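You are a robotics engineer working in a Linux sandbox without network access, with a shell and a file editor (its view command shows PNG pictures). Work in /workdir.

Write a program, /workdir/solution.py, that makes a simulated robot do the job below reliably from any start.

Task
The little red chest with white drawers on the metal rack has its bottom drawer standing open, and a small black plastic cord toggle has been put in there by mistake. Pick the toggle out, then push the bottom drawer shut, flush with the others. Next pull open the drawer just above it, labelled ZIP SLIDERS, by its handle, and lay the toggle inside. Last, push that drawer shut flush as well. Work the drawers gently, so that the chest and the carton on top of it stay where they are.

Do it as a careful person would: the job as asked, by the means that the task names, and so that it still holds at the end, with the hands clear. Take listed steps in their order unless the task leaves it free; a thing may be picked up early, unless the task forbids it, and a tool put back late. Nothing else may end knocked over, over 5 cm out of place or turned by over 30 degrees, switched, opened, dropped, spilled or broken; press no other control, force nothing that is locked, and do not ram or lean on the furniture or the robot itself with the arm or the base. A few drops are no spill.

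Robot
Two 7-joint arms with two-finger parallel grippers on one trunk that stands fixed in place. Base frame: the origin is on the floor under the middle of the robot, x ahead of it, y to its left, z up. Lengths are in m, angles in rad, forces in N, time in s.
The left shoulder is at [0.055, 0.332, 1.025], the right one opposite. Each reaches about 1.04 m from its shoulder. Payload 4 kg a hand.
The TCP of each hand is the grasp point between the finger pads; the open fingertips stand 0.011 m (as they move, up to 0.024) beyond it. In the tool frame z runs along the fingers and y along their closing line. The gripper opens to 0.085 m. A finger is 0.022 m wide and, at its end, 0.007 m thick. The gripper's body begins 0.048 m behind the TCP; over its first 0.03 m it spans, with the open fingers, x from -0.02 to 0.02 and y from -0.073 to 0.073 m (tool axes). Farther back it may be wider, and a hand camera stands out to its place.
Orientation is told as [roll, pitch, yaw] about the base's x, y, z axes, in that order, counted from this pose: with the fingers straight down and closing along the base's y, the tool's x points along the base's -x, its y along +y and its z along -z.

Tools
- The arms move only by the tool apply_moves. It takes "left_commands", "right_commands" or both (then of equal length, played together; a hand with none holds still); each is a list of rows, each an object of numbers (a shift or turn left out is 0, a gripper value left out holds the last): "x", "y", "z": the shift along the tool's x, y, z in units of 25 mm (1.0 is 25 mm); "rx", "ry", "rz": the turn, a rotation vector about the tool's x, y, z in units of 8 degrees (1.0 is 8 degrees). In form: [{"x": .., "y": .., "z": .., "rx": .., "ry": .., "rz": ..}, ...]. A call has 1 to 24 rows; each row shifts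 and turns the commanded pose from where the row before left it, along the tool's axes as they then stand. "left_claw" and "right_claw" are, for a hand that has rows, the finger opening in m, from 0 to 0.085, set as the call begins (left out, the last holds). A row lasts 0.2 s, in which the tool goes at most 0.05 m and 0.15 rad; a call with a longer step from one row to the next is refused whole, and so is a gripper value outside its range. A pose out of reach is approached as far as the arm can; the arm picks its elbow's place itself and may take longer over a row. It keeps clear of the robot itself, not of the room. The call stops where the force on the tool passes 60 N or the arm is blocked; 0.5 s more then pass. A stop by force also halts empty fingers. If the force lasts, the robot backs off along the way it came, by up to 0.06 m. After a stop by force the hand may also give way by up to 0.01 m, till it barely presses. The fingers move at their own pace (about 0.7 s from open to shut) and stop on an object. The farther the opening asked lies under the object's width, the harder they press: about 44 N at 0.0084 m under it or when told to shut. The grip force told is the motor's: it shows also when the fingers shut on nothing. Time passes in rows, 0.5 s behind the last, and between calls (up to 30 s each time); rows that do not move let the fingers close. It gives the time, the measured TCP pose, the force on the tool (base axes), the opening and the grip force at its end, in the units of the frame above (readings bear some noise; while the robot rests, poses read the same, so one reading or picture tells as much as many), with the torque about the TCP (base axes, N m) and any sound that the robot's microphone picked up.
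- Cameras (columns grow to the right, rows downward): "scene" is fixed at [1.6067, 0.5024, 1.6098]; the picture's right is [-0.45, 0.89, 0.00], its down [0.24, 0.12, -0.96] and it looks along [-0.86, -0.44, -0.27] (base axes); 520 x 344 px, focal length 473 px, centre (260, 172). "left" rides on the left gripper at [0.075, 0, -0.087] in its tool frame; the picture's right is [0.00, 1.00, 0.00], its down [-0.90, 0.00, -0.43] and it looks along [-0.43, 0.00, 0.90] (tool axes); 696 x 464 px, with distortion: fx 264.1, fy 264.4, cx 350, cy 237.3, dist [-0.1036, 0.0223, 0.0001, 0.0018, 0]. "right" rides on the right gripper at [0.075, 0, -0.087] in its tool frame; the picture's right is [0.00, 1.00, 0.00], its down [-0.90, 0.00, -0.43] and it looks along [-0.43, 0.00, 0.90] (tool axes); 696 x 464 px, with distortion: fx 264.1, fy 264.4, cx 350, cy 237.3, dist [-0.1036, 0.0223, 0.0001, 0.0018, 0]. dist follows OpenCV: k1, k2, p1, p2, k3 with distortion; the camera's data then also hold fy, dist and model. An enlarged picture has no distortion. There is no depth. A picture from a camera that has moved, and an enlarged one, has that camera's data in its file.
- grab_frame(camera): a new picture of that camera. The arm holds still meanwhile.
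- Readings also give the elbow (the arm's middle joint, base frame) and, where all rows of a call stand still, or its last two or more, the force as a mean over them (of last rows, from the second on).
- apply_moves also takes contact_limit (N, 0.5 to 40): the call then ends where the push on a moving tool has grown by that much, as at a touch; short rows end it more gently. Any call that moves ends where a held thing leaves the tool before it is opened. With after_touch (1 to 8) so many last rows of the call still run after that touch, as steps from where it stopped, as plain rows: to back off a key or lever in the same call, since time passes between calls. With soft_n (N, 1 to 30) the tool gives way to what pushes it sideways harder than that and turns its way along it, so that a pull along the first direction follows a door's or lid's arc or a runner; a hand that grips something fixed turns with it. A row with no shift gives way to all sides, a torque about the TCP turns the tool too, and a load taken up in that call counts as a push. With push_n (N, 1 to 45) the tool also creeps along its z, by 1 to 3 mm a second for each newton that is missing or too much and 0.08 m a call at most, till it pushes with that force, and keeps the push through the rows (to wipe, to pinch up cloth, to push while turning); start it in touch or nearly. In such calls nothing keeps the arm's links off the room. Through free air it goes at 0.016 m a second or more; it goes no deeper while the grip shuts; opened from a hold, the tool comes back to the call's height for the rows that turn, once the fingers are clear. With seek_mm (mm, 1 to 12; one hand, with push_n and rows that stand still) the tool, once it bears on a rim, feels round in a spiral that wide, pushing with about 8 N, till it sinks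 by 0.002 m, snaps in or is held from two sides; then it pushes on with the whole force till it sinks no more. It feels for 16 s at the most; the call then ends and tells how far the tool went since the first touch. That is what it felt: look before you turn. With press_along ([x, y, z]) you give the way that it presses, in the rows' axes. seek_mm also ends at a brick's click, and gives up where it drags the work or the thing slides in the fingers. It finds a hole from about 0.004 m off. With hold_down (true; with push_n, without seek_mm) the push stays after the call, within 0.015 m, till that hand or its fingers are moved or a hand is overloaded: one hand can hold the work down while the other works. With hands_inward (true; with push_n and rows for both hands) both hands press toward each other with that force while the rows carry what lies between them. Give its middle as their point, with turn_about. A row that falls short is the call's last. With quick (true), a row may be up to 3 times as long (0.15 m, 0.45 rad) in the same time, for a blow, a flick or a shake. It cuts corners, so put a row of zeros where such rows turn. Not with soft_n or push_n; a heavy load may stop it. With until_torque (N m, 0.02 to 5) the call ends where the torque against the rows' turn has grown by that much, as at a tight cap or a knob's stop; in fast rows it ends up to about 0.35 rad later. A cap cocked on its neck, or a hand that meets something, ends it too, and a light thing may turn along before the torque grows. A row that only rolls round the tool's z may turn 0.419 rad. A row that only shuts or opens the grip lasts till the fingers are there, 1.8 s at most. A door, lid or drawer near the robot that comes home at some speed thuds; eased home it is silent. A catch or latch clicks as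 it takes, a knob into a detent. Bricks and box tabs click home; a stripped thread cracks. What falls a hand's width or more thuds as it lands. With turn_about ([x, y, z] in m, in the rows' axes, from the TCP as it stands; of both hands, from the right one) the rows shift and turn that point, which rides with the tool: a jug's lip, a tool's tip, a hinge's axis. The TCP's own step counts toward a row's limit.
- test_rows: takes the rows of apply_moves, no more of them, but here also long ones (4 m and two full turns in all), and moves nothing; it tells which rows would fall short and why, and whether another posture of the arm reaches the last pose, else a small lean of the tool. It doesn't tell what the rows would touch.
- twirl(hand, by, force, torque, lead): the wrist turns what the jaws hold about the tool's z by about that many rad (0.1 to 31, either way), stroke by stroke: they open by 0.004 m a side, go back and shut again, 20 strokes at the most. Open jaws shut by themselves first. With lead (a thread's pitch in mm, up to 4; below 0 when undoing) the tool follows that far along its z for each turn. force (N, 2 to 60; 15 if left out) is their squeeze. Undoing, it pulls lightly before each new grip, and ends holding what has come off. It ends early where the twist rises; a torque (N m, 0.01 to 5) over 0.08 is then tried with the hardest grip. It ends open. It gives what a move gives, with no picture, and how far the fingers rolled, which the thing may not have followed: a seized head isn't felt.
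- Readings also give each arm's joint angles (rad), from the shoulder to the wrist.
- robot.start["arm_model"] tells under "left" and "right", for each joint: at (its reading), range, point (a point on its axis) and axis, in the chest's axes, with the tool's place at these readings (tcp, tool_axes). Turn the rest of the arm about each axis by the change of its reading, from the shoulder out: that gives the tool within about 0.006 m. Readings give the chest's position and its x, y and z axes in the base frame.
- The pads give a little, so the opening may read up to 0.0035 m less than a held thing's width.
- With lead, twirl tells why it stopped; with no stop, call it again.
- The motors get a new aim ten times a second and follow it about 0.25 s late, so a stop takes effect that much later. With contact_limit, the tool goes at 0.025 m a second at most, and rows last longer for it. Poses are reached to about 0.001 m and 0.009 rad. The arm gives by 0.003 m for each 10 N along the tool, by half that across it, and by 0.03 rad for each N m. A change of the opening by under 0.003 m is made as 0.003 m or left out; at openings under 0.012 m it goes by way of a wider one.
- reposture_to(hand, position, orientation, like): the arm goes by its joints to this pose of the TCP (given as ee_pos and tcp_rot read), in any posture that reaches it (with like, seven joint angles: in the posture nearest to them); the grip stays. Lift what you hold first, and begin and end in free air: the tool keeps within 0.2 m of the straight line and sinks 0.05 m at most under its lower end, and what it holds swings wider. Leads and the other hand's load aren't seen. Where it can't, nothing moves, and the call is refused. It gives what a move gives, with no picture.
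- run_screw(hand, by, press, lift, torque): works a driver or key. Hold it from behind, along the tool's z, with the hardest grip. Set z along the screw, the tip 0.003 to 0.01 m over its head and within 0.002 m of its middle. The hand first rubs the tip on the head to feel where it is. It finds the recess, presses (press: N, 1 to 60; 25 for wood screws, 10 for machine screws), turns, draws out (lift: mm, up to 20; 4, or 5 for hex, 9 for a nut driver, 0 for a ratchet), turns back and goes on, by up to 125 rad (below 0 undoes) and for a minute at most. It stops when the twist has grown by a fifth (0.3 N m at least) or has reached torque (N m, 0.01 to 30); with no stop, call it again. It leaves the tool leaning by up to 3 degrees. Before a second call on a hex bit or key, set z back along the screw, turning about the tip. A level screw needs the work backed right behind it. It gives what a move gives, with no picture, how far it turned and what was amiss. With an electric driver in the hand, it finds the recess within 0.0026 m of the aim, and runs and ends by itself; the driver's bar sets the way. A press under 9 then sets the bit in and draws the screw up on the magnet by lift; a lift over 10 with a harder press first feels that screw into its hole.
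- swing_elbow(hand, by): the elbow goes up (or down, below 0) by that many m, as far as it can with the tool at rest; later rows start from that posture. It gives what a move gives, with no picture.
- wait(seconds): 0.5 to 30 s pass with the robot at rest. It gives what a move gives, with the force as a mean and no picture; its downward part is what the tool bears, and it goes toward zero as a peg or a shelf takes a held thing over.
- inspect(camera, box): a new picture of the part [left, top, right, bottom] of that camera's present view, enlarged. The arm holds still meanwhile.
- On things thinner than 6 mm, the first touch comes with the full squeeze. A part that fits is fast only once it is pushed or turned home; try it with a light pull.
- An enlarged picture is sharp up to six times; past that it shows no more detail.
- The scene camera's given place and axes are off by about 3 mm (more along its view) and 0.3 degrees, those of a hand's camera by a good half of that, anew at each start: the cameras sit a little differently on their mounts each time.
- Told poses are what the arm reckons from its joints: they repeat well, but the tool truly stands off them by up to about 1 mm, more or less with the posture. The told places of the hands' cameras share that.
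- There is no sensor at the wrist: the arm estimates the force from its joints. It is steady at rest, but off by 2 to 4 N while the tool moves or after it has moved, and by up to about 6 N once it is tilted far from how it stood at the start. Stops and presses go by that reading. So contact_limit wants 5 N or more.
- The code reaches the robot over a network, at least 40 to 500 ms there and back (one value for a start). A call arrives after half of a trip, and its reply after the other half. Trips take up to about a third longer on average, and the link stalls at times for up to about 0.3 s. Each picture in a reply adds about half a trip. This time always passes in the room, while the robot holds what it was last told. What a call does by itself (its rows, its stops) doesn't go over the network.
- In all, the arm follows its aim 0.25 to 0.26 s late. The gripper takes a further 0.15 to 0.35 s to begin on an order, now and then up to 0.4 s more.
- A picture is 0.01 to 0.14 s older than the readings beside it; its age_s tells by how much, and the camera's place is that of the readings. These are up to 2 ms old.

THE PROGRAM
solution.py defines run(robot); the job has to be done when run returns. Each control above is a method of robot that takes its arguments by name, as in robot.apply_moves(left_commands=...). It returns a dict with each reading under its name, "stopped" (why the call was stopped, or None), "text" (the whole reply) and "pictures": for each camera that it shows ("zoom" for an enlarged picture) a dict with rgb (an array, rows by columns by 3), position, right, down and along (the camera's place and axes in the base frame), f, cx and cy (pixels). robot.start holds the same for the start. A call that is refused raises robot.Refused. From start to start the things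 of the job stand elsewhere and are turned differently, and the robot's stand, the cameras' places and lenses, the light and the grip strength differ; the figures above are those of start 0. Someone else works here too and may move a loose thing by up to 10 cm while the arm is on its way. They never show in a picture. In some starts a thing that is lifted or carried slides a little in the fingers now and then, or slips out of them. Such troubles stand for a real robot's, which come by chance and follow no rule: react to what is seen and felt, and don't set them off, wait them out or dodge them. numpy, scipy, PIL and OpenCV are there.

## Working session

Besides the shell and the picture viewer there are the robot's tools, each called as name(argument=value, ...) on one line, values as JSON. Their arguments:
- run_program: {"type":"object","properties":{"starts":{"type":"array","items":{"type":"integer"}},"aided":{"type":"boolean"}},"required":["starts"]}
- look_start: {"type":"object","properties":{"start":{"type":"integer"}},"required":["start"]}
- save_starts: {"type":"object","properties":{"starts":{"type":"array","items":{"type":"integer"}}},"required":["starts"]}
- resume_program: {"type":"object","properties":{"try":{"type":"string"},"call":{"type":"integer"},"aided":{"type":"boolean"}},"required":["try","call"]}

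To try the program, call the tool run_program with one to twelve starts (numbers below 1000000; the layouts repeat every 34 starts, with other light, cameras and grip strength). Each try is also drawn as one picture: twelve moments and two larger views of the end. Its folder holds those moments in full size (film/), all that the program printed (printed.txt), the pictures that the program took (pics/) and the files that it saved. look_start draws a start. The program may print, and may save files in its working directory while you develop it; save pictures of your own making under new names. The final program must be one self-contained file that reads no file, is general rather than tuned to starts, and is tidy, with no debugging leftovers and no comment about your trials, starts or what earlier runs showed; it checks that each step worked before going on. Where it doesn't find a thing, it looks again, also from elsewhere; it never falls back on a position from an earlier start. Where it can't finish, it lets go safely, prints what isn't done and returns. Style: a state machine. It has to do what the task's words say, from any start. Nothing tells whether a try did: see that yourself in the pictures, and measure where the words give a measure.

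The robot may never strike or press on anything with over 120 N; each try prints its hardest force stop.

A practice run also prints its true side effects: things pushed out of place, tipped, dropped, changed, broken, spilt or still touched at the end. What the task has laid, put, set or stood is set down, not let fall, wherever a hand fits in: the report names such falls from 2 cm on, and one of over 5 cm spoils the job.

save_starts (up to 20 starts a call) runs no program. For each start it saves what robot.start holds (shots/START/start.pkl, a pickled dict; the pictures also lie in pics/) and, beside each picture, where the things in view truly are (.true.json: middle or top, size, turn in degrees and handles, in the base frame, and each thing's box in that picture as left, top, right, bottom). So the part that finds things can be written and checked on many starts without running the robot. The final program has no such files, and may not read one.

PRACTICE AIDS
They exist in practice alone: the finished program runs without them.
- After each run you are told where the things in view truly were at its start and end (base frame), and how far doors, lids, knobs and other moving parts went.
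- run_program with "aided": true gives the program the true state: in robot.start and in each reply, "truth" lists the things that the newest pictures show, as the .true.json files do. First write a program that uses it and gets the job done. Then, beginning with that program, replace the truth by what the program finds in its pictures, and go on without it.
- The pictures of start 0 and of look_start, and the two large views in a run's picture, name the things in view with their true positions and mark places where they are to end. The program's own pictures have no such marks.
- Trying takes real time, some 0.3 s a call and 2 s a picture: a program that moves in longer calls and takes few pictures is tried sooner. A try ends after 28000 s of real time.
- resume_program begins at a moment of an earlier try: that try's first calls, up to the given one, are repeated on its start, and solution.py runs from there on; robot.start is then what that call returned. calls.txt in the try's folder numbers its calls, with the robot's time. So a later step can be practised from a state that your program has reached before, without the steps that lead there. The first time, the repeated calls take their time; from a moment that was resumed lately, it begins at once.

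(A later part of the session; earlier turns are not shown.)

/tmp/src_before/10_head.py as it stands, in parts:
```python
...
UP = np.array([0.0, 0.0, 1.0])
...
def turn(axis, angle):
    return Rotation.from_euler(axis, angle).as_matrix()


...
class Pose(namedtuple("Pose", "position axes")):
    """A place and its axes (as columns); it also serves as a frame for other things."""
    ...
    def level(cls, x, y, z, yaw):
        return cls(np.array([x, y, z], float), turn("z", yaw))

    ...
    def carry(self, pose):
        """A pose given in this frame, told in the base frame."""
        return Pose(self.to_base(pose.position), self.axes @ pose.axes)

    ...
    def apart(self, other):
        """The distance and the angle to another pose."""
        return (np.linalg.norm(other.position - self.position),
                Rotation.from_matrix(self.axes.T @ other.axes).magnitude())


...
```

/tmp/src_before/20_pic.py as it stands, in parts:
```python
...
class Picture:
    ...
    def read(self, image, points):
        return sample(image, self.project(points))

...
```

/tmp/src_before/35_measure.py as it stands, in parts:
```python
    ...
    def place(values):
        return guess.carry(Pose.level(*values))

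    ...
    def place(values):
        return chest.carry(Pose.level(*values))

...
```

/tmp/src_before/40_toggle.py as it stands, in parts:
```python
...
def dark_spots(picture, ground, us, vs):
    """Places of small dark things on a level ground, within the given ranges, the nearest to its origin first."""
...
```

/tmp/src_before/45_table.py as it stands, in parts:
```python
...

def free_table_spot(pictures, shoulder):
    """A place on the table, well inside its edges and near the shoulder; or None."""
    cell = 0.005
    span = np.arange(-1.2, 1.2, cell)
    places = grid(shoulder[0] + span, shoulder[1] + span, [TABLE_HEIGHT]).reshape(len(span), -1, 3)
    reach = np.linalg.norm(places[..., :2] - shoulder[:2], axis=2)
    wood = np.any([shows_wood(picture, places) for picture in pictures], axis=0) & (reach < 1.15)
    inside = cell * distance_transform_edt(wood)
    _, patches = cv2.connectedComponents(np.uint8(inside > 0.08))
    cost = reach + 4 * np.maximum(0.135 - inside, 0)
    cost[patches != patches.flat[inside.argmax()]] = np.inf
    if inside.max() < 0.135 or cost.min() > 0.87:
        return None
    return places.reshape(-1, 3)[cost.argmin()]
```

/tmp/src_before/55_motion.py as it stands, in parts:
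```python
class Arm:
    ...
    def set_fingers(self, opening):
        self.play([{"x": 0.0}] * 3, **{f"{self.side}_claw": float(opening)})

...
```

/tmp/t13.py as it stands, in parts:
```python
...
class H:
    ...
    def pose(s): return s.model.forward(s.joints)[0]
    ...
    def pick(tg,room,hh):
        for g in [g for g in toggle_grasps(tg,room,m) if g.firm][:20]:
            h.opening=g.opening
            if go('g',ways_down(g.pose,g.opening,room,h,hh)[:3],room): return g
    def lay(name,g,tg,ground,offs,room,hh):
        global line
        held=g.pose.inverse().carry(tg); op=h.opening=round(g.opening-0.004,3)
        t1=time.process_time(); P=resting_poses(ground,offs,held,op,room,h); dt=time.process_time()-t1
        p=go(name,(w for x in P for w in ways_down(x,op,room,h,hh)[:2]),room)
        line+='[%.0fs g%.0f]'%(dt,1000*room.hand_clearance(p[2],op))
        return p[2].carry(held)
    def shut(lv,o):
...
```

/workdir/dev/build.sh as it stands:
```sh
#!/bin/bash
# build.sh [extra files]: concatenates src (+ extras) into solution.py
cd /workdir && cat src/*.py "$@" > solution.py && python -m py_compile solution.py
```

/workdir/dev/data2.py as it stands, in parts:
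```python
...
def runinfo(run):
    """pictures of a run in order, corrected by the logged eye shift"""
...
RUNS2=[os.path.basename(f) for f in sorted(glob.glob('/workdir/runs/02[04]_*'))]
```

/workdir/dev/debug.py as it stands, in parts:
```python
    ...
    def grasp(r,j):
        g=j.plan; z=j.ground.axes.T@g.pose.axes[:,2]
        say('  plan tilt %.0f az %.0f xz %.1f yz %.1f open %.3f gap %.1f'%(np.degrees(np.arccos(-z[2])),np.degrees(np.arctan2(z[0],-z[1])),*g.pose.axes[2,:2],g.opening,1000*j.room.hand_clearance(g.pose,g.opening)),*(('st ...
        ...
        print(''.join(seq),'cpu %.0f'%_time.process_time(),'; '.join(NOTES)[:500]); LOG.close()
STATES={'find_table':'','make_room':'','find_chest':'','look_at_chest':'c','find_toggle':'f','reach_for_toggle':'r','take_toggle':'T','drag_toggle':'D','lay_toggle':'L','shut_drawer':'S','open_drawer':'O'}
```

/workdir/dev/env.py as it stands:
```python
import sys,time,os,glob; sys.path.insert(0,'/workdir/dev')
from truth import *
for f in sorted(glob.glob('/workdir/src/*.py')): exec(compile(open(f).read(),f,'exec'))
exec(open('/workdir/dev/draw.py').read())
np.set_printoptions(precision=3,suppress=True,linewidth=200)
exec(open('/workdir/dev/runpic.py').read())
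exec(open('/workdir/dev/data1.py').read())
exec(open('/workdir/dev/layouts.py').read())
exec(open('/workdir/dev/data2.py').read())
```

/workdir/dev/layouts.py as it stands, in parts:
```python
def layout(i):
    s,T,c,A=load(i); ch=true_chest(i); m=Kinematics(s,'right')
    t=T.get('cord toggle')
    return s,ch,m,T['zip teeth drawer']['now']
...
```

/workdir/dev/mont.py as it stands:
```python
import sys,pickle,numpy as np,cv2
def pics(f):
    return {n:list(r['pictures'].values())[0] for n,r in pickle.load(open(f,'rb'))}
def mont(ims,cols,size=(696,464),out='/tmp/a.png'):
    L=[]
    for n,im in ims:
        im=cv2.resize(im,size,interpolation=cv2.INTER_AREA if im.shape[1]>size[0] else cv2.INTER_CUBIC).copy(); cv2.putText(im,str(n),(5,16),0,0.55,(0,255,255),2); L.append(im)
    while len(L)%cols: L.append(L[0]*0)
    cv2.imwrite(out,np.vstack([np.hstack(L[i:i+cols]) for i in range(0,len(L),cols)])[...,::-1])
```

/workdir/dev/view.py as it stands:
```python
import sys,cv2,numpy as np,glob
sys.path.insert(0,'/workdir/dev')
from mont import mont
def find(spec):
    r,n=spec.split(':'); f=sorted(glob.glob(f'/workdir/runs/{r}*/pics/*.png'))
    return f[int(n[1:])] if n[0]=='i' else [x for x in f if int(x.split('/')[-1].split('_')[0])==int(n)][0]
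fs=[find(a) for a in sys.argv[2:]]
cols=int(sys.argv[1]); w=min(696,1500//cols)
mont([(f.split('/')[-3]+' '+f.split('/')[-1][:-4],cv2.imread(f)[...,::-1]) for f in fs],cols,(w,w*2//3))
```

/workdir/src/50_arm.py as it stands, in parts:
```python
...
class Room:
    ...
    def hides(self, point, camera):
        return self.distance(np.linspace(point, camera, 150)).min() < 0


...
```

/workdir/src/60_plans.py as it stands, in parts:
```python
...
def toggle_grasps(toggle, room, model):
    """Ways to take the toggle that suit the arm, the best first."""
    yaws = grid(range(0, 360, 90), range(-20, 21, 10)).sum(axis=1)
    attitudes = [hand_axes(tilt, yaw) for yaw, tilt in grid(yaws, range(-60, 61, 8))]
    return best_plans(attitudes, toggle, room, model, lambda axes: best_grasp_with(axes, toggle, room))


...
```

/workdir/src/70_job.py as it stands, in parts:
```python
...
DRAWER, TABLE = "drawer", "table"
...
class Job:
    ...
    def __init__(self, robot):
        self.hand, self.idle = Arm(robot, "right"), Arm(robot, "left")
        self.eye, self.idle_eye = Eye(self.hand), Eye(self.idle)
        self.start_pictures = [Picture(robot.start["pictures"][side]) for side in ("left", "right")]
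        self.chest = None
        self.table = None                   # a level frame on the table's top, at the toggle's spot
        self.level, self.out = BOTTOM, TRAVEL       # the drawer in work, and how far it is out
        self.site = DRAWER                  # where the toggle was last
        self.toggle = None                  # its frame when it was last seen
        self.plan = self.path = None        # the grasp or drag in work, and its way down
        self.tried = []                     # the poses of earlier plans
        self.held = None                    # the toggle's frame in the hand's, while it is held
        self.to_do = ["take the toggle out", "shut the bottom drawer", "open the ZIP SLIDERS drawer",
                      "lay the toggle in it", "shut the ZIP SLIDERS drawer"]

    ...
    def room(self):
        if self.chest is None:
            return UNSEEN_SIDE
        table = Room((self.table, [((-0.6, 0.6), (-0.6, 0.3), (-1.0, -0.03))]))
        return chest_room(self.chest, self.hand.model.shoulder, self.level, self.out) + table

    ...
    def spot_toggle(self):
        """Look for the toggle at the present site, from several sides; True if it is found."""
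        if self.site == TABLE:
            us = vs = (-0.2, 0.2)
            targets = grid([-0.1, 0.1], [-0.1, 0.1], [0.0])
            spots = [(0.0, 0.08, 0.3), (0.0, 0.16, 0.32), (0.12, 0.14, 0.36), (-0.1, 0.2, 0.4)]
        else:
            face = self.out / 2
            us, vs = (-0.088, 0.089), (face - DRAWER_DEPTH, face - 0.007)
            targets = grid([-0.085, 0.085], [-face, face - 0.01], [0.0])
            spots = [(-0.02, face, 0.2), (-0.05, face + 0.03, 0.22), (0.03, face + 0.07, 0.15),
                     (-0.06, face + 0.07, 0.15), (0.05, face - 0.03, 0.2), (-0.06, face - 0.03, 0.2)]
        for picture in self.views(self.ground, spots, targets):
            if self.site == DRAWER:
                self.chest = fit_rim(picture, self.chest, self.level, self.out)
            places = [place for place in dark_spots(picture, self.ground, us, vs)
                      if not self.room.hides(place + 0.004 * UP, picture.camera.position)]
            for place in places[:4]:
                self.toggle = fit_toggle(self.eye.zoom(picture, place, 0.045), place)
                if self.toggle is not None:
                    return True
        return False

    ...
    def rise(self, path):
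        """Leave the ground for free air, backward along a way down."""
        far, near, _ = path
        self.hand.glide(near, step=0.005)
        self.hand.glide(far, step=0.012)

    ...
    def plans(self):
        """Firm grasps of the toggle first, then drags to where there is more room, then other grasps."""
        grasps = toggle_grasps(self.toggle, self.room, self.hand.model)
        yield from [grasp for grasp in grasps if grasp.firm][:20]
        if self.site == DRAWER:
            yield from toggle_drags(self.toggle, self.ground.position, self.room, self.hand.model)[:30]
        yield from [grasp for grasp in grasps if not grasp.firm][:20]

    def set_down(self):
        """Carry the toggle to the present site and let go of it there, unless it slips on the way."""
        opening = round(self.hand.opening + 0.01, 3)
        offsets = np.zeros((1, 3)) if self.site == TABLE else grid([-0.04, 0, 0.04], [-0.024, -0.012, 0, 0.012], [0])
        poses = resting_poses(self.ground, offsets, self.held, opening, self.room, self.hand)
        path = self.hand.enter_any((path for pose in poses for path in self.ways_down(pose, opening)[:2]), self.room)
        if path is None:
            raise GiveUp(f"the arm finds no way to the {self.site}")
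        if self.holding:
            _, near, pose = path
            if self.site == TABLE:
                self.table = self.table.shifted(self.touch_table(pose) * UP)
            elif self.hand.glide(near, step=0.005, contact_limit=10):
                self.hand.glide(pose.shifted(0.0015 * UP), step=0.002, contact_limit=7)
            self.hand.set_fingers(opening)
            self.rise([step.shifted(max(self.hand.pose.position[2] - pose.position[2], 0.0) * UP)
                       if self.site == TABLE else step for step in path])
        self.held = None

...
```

```bash
cd /workdir; python - <<'E'
def sub(f,a,b,n=1):
    s=open(f).read(); assert s.count(a)==n,(f,a,s.count(a)); open(f,'w').write(s.replace(a,b))
J='src/70_job.py'; P='src/60_plans.py'; A='src/50_arm.py'
sub(J,'''        grasps = toggle_grasps(self.toggle, self.room, self.hand.model)
''','''        grasps = toggle_grasps(self.toggle, self.room, self.hand.model)
        if self.site == TABLE:                          # taken as it was laid, it has a short way back
            grasps.sort(key=lambda grasp: 0.5 * grasp.pose.apart(self.released)[1] - grasp.worth)
''')
sub(J,'''        self.held = None                    # the toggle's frame in the hand's, while it is held
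''','''        self.held = None                    # the toggle's frame in the hand's, while it is held
        self.released = None                # the hand's pose when it last let go of the toggle
''')
sub(J,'''            self.hand.set_fingers(opening)
            self.rise([step''','''            self.hand.set_fingers(opening)
            self.released = self.hand.pose
            self.rise([step''')
sub(J,'''self.released = None                # the''','''self.released = self.hand.pose      # the''')
sub(J,'''            us = vs = (-0.2, 0.2)
''','''            us = vs = (-0.3, 0.3)
''')
sub(J,'''            places = [place for place in dark_spots(picture, self.ground, us, vs)
                      if not self.room.hides(place + 0.004 * UP, picture.camera.position)]
''','''            places = [place for place in dark_spots(picture, self.ground, us, vs)
                      if not self.room.hides(place + 0.004 * UP, picture.camera.position)]
            if self.site == TABLE:
                places = those_on_wood(picture, places, self.table)
''')
s=open('/tmp/t13.py').read()
s=s.replace("for g in [g for g in toggle_grasps(tg,room,m) if g.firm][:20]:","GG=toggle_grasps(tg,room,m)\n        if hh>0.1: GG.sort(key=lambda g:0.5*g.pose.apart(REL)[1]-g.worth)\n        for g in [g for g in GG if g.firm][:20]:").replace("        return p[2].carry(held)","        globals()['REL']=p[2]; line+='t%.0f'%np.degrees(np.arccos(-g.pose.axes[2,2]))\n        return p[2].carry(held)")
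open('/tmp/t13.py','w').write(s)
E
(python /tmp/t13.py 0 > /tmp/o0 2>&1 &  python /tmp/t13.py 1 > /tmp/o1 2>&1; wait); cat /tmp/o0 /tmp/o1 | sed -E 's/^(..).*(CARRY[^ ]* [^ ]*).* (g[0-9WF]*(\([0-9]\))? BACK[^ ]* [^ ]*).*/\1 \2 \3/'; python dev/view.py 3 024_start43:156 024_start43:162 024_start43:168 2>&1 | tail -3; ls runs/024_start43/pics | tail -32 | grep png
```

```text
 0 CARRY2[1s g32]t20 g7 BACK2[1s g17]t20
 2 CARRY2[1s g32]t36 g4 BACK2[1s g15]t44
 4 CARRY2[1s g32]t12 g4 BACK2[2s g16]t20
 6 CARRY2[1s g32]t12 g5 BACK3[1s g12]t28
 8 CARRY2[1s g32]t44 g3 BACK2[1s g8]t52
10 CARRY2[1s g32]t12 g5 BACK2[1s g13]t28
12 CARRY3[1s g32]t12 g5 BACK3[2s g12]t28
14 CARRY2[1s g32]t28 g5 BACK3[2s g12]t28
16 CARRY2[1s g31]t20 g5 BACK2[1s g16]t28
18 CARRY2[1s g32]t20 g5W BACK2[1s g12]t20
20 CARRY2[1s g32]t36 g2 BACK2[1s g13]t28
22 CARRY2[1s g32]t4 g3 BACK5[2s g12]t28
24 CARRY2[1s g31]t28 g3 BACK3[2s g15]t44
26 CARRY2[1s g31]t4 g2 BACK5[1s g12]t20
28 CARRY2[1s g32]t28 g5 BACK2[2s g13]t20
30 CARRY2[1s g34]t44 g1 BACK2[1s g12]t20
32 CARRY2[1s g32]t28 g4 BACK2[2s g19]t20
{'c': 76, 'flip': np.int64(3), 'wflip': np.int64(11), 'm': 249, 'd': 103, 'g': 165, 'CARRY': 35, 't': 117, 'S': 35, 's': 35, 'O': 60, 'BACK': 44}
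 1 CARRY2[1s g32]t20 g5 BACK2[1s g15]t20
 3 CARRY2[1s g32]t4 g5 BACK2[2s g17]t20
 5 CARRY2[2s g32]t28 g3 BACK4F[2s g12]t20
 7 CARRY2[1s g33]t28 g5 BACK2[1s g17]t20
 9 CARRY3[1s g31]t20 g3 BACK2[1s g11]t36
11 CARRY2[1s g33]t28 g5 BACK3[1s g16]t12
13 CARRY2[1s g33]t4 g3 BACK2[2s g16]t20
15 CARRY2[1s g32]t44 g6 BACK3[1s g18]t12
17 CARRY2[2s g32]t20 g5FW BACK2[2s g16]t12
19 CARRY2[2s g32]t20 g4 BACK3[2s g14]t4
21 CARRY2[1s g32]t20 g5 BACK2[1s g15]t20
23 CARRY3[1s g31]t20 g5 BACK2[1s g15]t28
25 CARRY2[1s g32]t20 g4 BACK2[2s g19]t20
27 CARRY3[1s g38]t4 g1 BACK3[2s g13]t20
29 CARRY3[1s g32]t20 g4 BACK2[2s g16]t20
31 CARRY2[1s g32]t20 g5 BACK3[1s g12]t28
33 CARRY2[1s g31]t12 g5 BACK2[1s g17]t12
{'c': 67, 'flip': np.int64(6), 'wflip': np.int64(10), 'm': 260, 'd': 116, 'g': 180, 'CARRY': 38, 't': 126, 'S': 34, 's': 39, 'O': 59, 'BACK': 41}
    return f[int(n[1:])] if n[0]=='i' else [x for x in f if int(x.split('/')[-1].split('_')[0])==int(n)][0]
                                           ~~~~~~~~~~~~~~~~~~~~~~~~~~~~~~~~~~~~~~~~~~~~~~~~~~~~~~~~~~~~~^^^
IndexError: list index out of range
194_zoom.png
195_zoom.png
198_right.png
199_zoom.png
200_zoom.png
201_zoom.png
202_zoom.png
204_right.png
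205_zoom.png
206_zoom.png
207_zoom.png
208_zoom.png
210_right.png
211_zoom.png
212_zoom.png
213_zoom.png
```

```bash
cd /workdir; ls runs/024_start43/pics | grep "right.png" | tr '\n' ' '; python dev/view.py 2 024_start43:192 024_start43:198 024_start43:204 024_start43:210 2>&1 | tail -3
```

```text
000_right.png 011_right.png 014_right.png 019_right.png 063_right.png 072_right.png 083_right.png 093_right.png 114_right.png 124_right.png 163_right.png 169_right.png 175_right.png 183_right.png 191_right.png 198_right.png 204_right.png 210_right.png 
```

View /tmp/a.png

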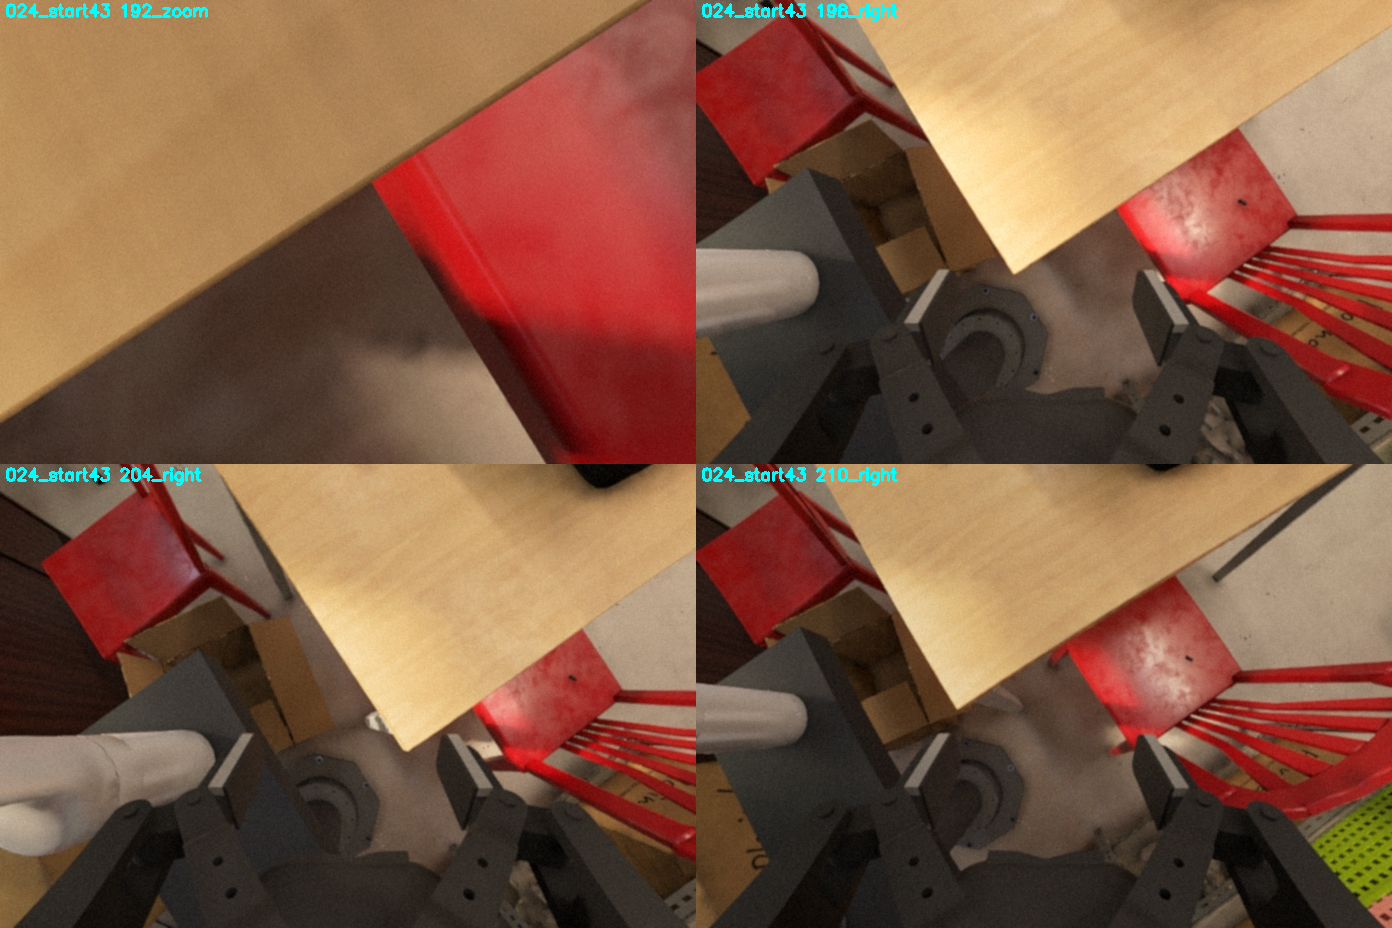

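```bash
cd /workdir; python - <<'E'
def sub(f,a,b,n=1):
    s=open(f).read(); assert s.count(a)==n,(f,a,s.count(a)); open(f,'w').write(s.replace(a,b))
J='src/70_job.py'; T='src/45_table.py'
sub(J,'''                places = those_on_wood(picture, places, self.table)
''','''                places.sort(key=lambda place: not lies_on_wood(picture, place))
''')
sub(T,'''def free_table_spot(''','''def lies_on_wood(picture, place):
    """Whether an even, yellowish surface shows all round a place."""
    ring = place + turn("z", np.radians(range(0, 360, 20))[:, None]) @ [0.022, 0.0, 0.0]
    red, green, blue = (picture.read(channel, ring) for channel in cv2.split(picture.rgb))
    return np.mean((green > 0.6 * red) & (green > blue) & (abs(green / np.median(green) - 1) < 0.25)) > 0.7


def free_table_spot(''')
s=open('dev/debug.py').read().replace("'open_drawer':'O'}","'open_drawer':'O','open_wider':'W'}"); open('dev/debug.py','w').write(s)
E
cat > /tmp/t15.py <<'E'
exec(open('/workdir/dev/env.py').read())
import re
for run in RUNS2:
    if not run.startswith('024'): continue
    P,t=runinfo(run); s,ch,m,out=layout(int(run.split('start')[1])%34)
    out=[]
    for p in P:
        if 'right' not in p.name or p.camera.position[2]>1.17 or p.camera.axes[2,2]>-0.5: continue
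        ray=p.camera.axes@np.array([0,-0.38,1]); x=p.camera.position+ray*(0.756-p.camera.position[2])/ray[2]
        g=Pose.level(*x,0); t0=time.time(); pl=dark_spots(p,g,(-.3,.3),(-.3,.3)); w=[k for k,q in enumerate(pl) if lies_on_wood(p,q)]
        out.append('%s n%d wood%s %.1fs'%(p.name[:3],len(pl),w,time.time()-t0))
    print(run,' | '.join(out))
E
python /tmp/t15.py
```

```text
024_start28 135 n29 wood[0, 3, 6, 7] 0.4s | 192 n30 wood[0, 2, 3, 6] 0.3s
024_start36 088 n32 wood[0, 2, 3, 7, 9, 10, 21, 27] 0.3s | 145 n35 wood[0, 3, 8, 10, 23, 24, 29, 30] 0.3s
024_start37 088 n34 wood[0, 5, 24] 0.3s | 148 n31 wood[0, 1, 6, 8, 22, 30] 0.3s
024_start40 091 n34 wood[4, 6] 0.3s | 098 n36 wood[4, 9, 27] 0.3s | 103 n33 wood[0, 5, 7, 9, 12, 13, 30] 0.3s | 108 n36 wood[4, 5, 6, 7] 0.3s
024_start41 061 n30 wood[0, 3, 19] 0.3s | 122 n29 wood[0, 2] 0.3s
024_start43 063 n35 wood[0, 3, 7, 22, 23] 0.3s | 124 n31 wood[0, 1, 3, 13, 18, 21, 29, 30] 0.3s | 191 n30 wood[2, 5, 18, 20, 21] 0.3s | 198 n26 wood[1, 4, 5, 13, 19, 21] 0.3s | 204 n28 wood[2, 10, 12, 18, 20, 26] 0.3s | 210 n22 wood[1, 3, 7, 9, 15] 0.3s
024_start44 079 n22 wood[0, 4] 0.2s | 136 n22 wood[0, 2, 5, 7, 18] 0.3s
024_start45 091 n29 wood[0, 3, 8] 0.3s | 150 n30 wood[0, 1, 2] 0.3s
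024_start46 061 n33 wood[0, 3, 5, 6, 7, 10] 0.3s | 123 n30 wood[0, 7] 0.3s
024_start47 066 n30 wood[0, 3, 7, 19] 0.3s | 126 n29 wood[0, 1, 20, 27] 0.3s | 143 n28 wood[0, 3, 21] 0.3s
024_start48 049 n35 wood[0, 2, 3, 7, 9] 0.3s | 114 n30 wood[0, 2, 3] 0.3s
024_start8 
```

```bash
cd /workdir; python - <<'E'
def sub(f,a,b,n=1):
    s=open(f).read(); assert s.count(a)==n,(f,a,s.count(a)); open(f,'w').write(s.replace(a,b))
J='src/70_job.py'; T='src/45_table.py'
sub(J,'''                places.sort(key=lambda place: not lies_on_wood(picture, place))
''','''                places.sort(key=lambda place: not lies_alone(picture, place))
''')
s=open(T).read(); a=s.index('def lies_on_wood'); b=s.index('def free_table_spot(')
s=s[:a]+'''def lies_alone(picture, place):
    """Whether an even surface shows all round a place."""
    ring = picture.read(picture.rgb[..., 1], place + turn("z", np.linspace(0, 2 * np.pi, 60)[:, None]) @ [0.025, 0, 0])
    return bool(np.min(ring) > 0.6 * np.max(ring))


'''+s[b:]
open(T,'w').write(s)
E
sed -i 's/lies_on_wood/lies_alone/' /tmp/t15.py; python /tmp/t15.py
```

```text
024_start28 135 n29 wood[0] 0.2s | 192 n30 wood[0] 0.2s
024_start36 088 n32 wood[0] 0.2s | 145 n35 wood[0, 24] 0.2s
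024_start37 088 n34 wood[0] 0.2s | 148 n31 wood[0, 30] 0.2s
024_start40 091 n34 wood[0, 7, 18] 0.2s | 098 n36 wood[0, 2, 3, 17, 22] 0.2s | 103 n33 wood[0, 1, 2, 3, 4, 5, 7, 9, 12, 13, 27, 28] 0.2s | 108 n36 wood[0, 4, 5, 6, 15, 18, 25] 0.2s
024_start41 061 n30 wood[0] 0.2s | 122 n29 wood[0] 0.2s
024_start43 063 n35 wood[0] 0.2s | 124 n31 wood[0, 29, 30] 0.2s | 191 n30 wood[] 0.2s | 198 n26 wood[] 0.2s | 204 n28 wood[] 0.2s | 210 n22 wood[] 0.2s
024_start44 079 n22 wood[0] 0.2s | 136 n22 wood[0] 0.2s
024_start45 091 n29 wood[0] 0.2s | 150 n30 wood[0] 0.2s
024_start46 061 n33 wood[0] 0.2s | 123 n30 wood[0] 0.2s
024_start47 066 n30 wood[0] 0.2s | 126 n29 wood[0, 27] 0.2s | 143 n28 wood[0] 0.2s
024_start48 049 n35 wood[0] 0.2s | 114 n30 wood[0] 0.2s
024_start8 
```

```bash
cd /workdir; dev/build.sh dev/debug.py
```

```text
(no output)
```

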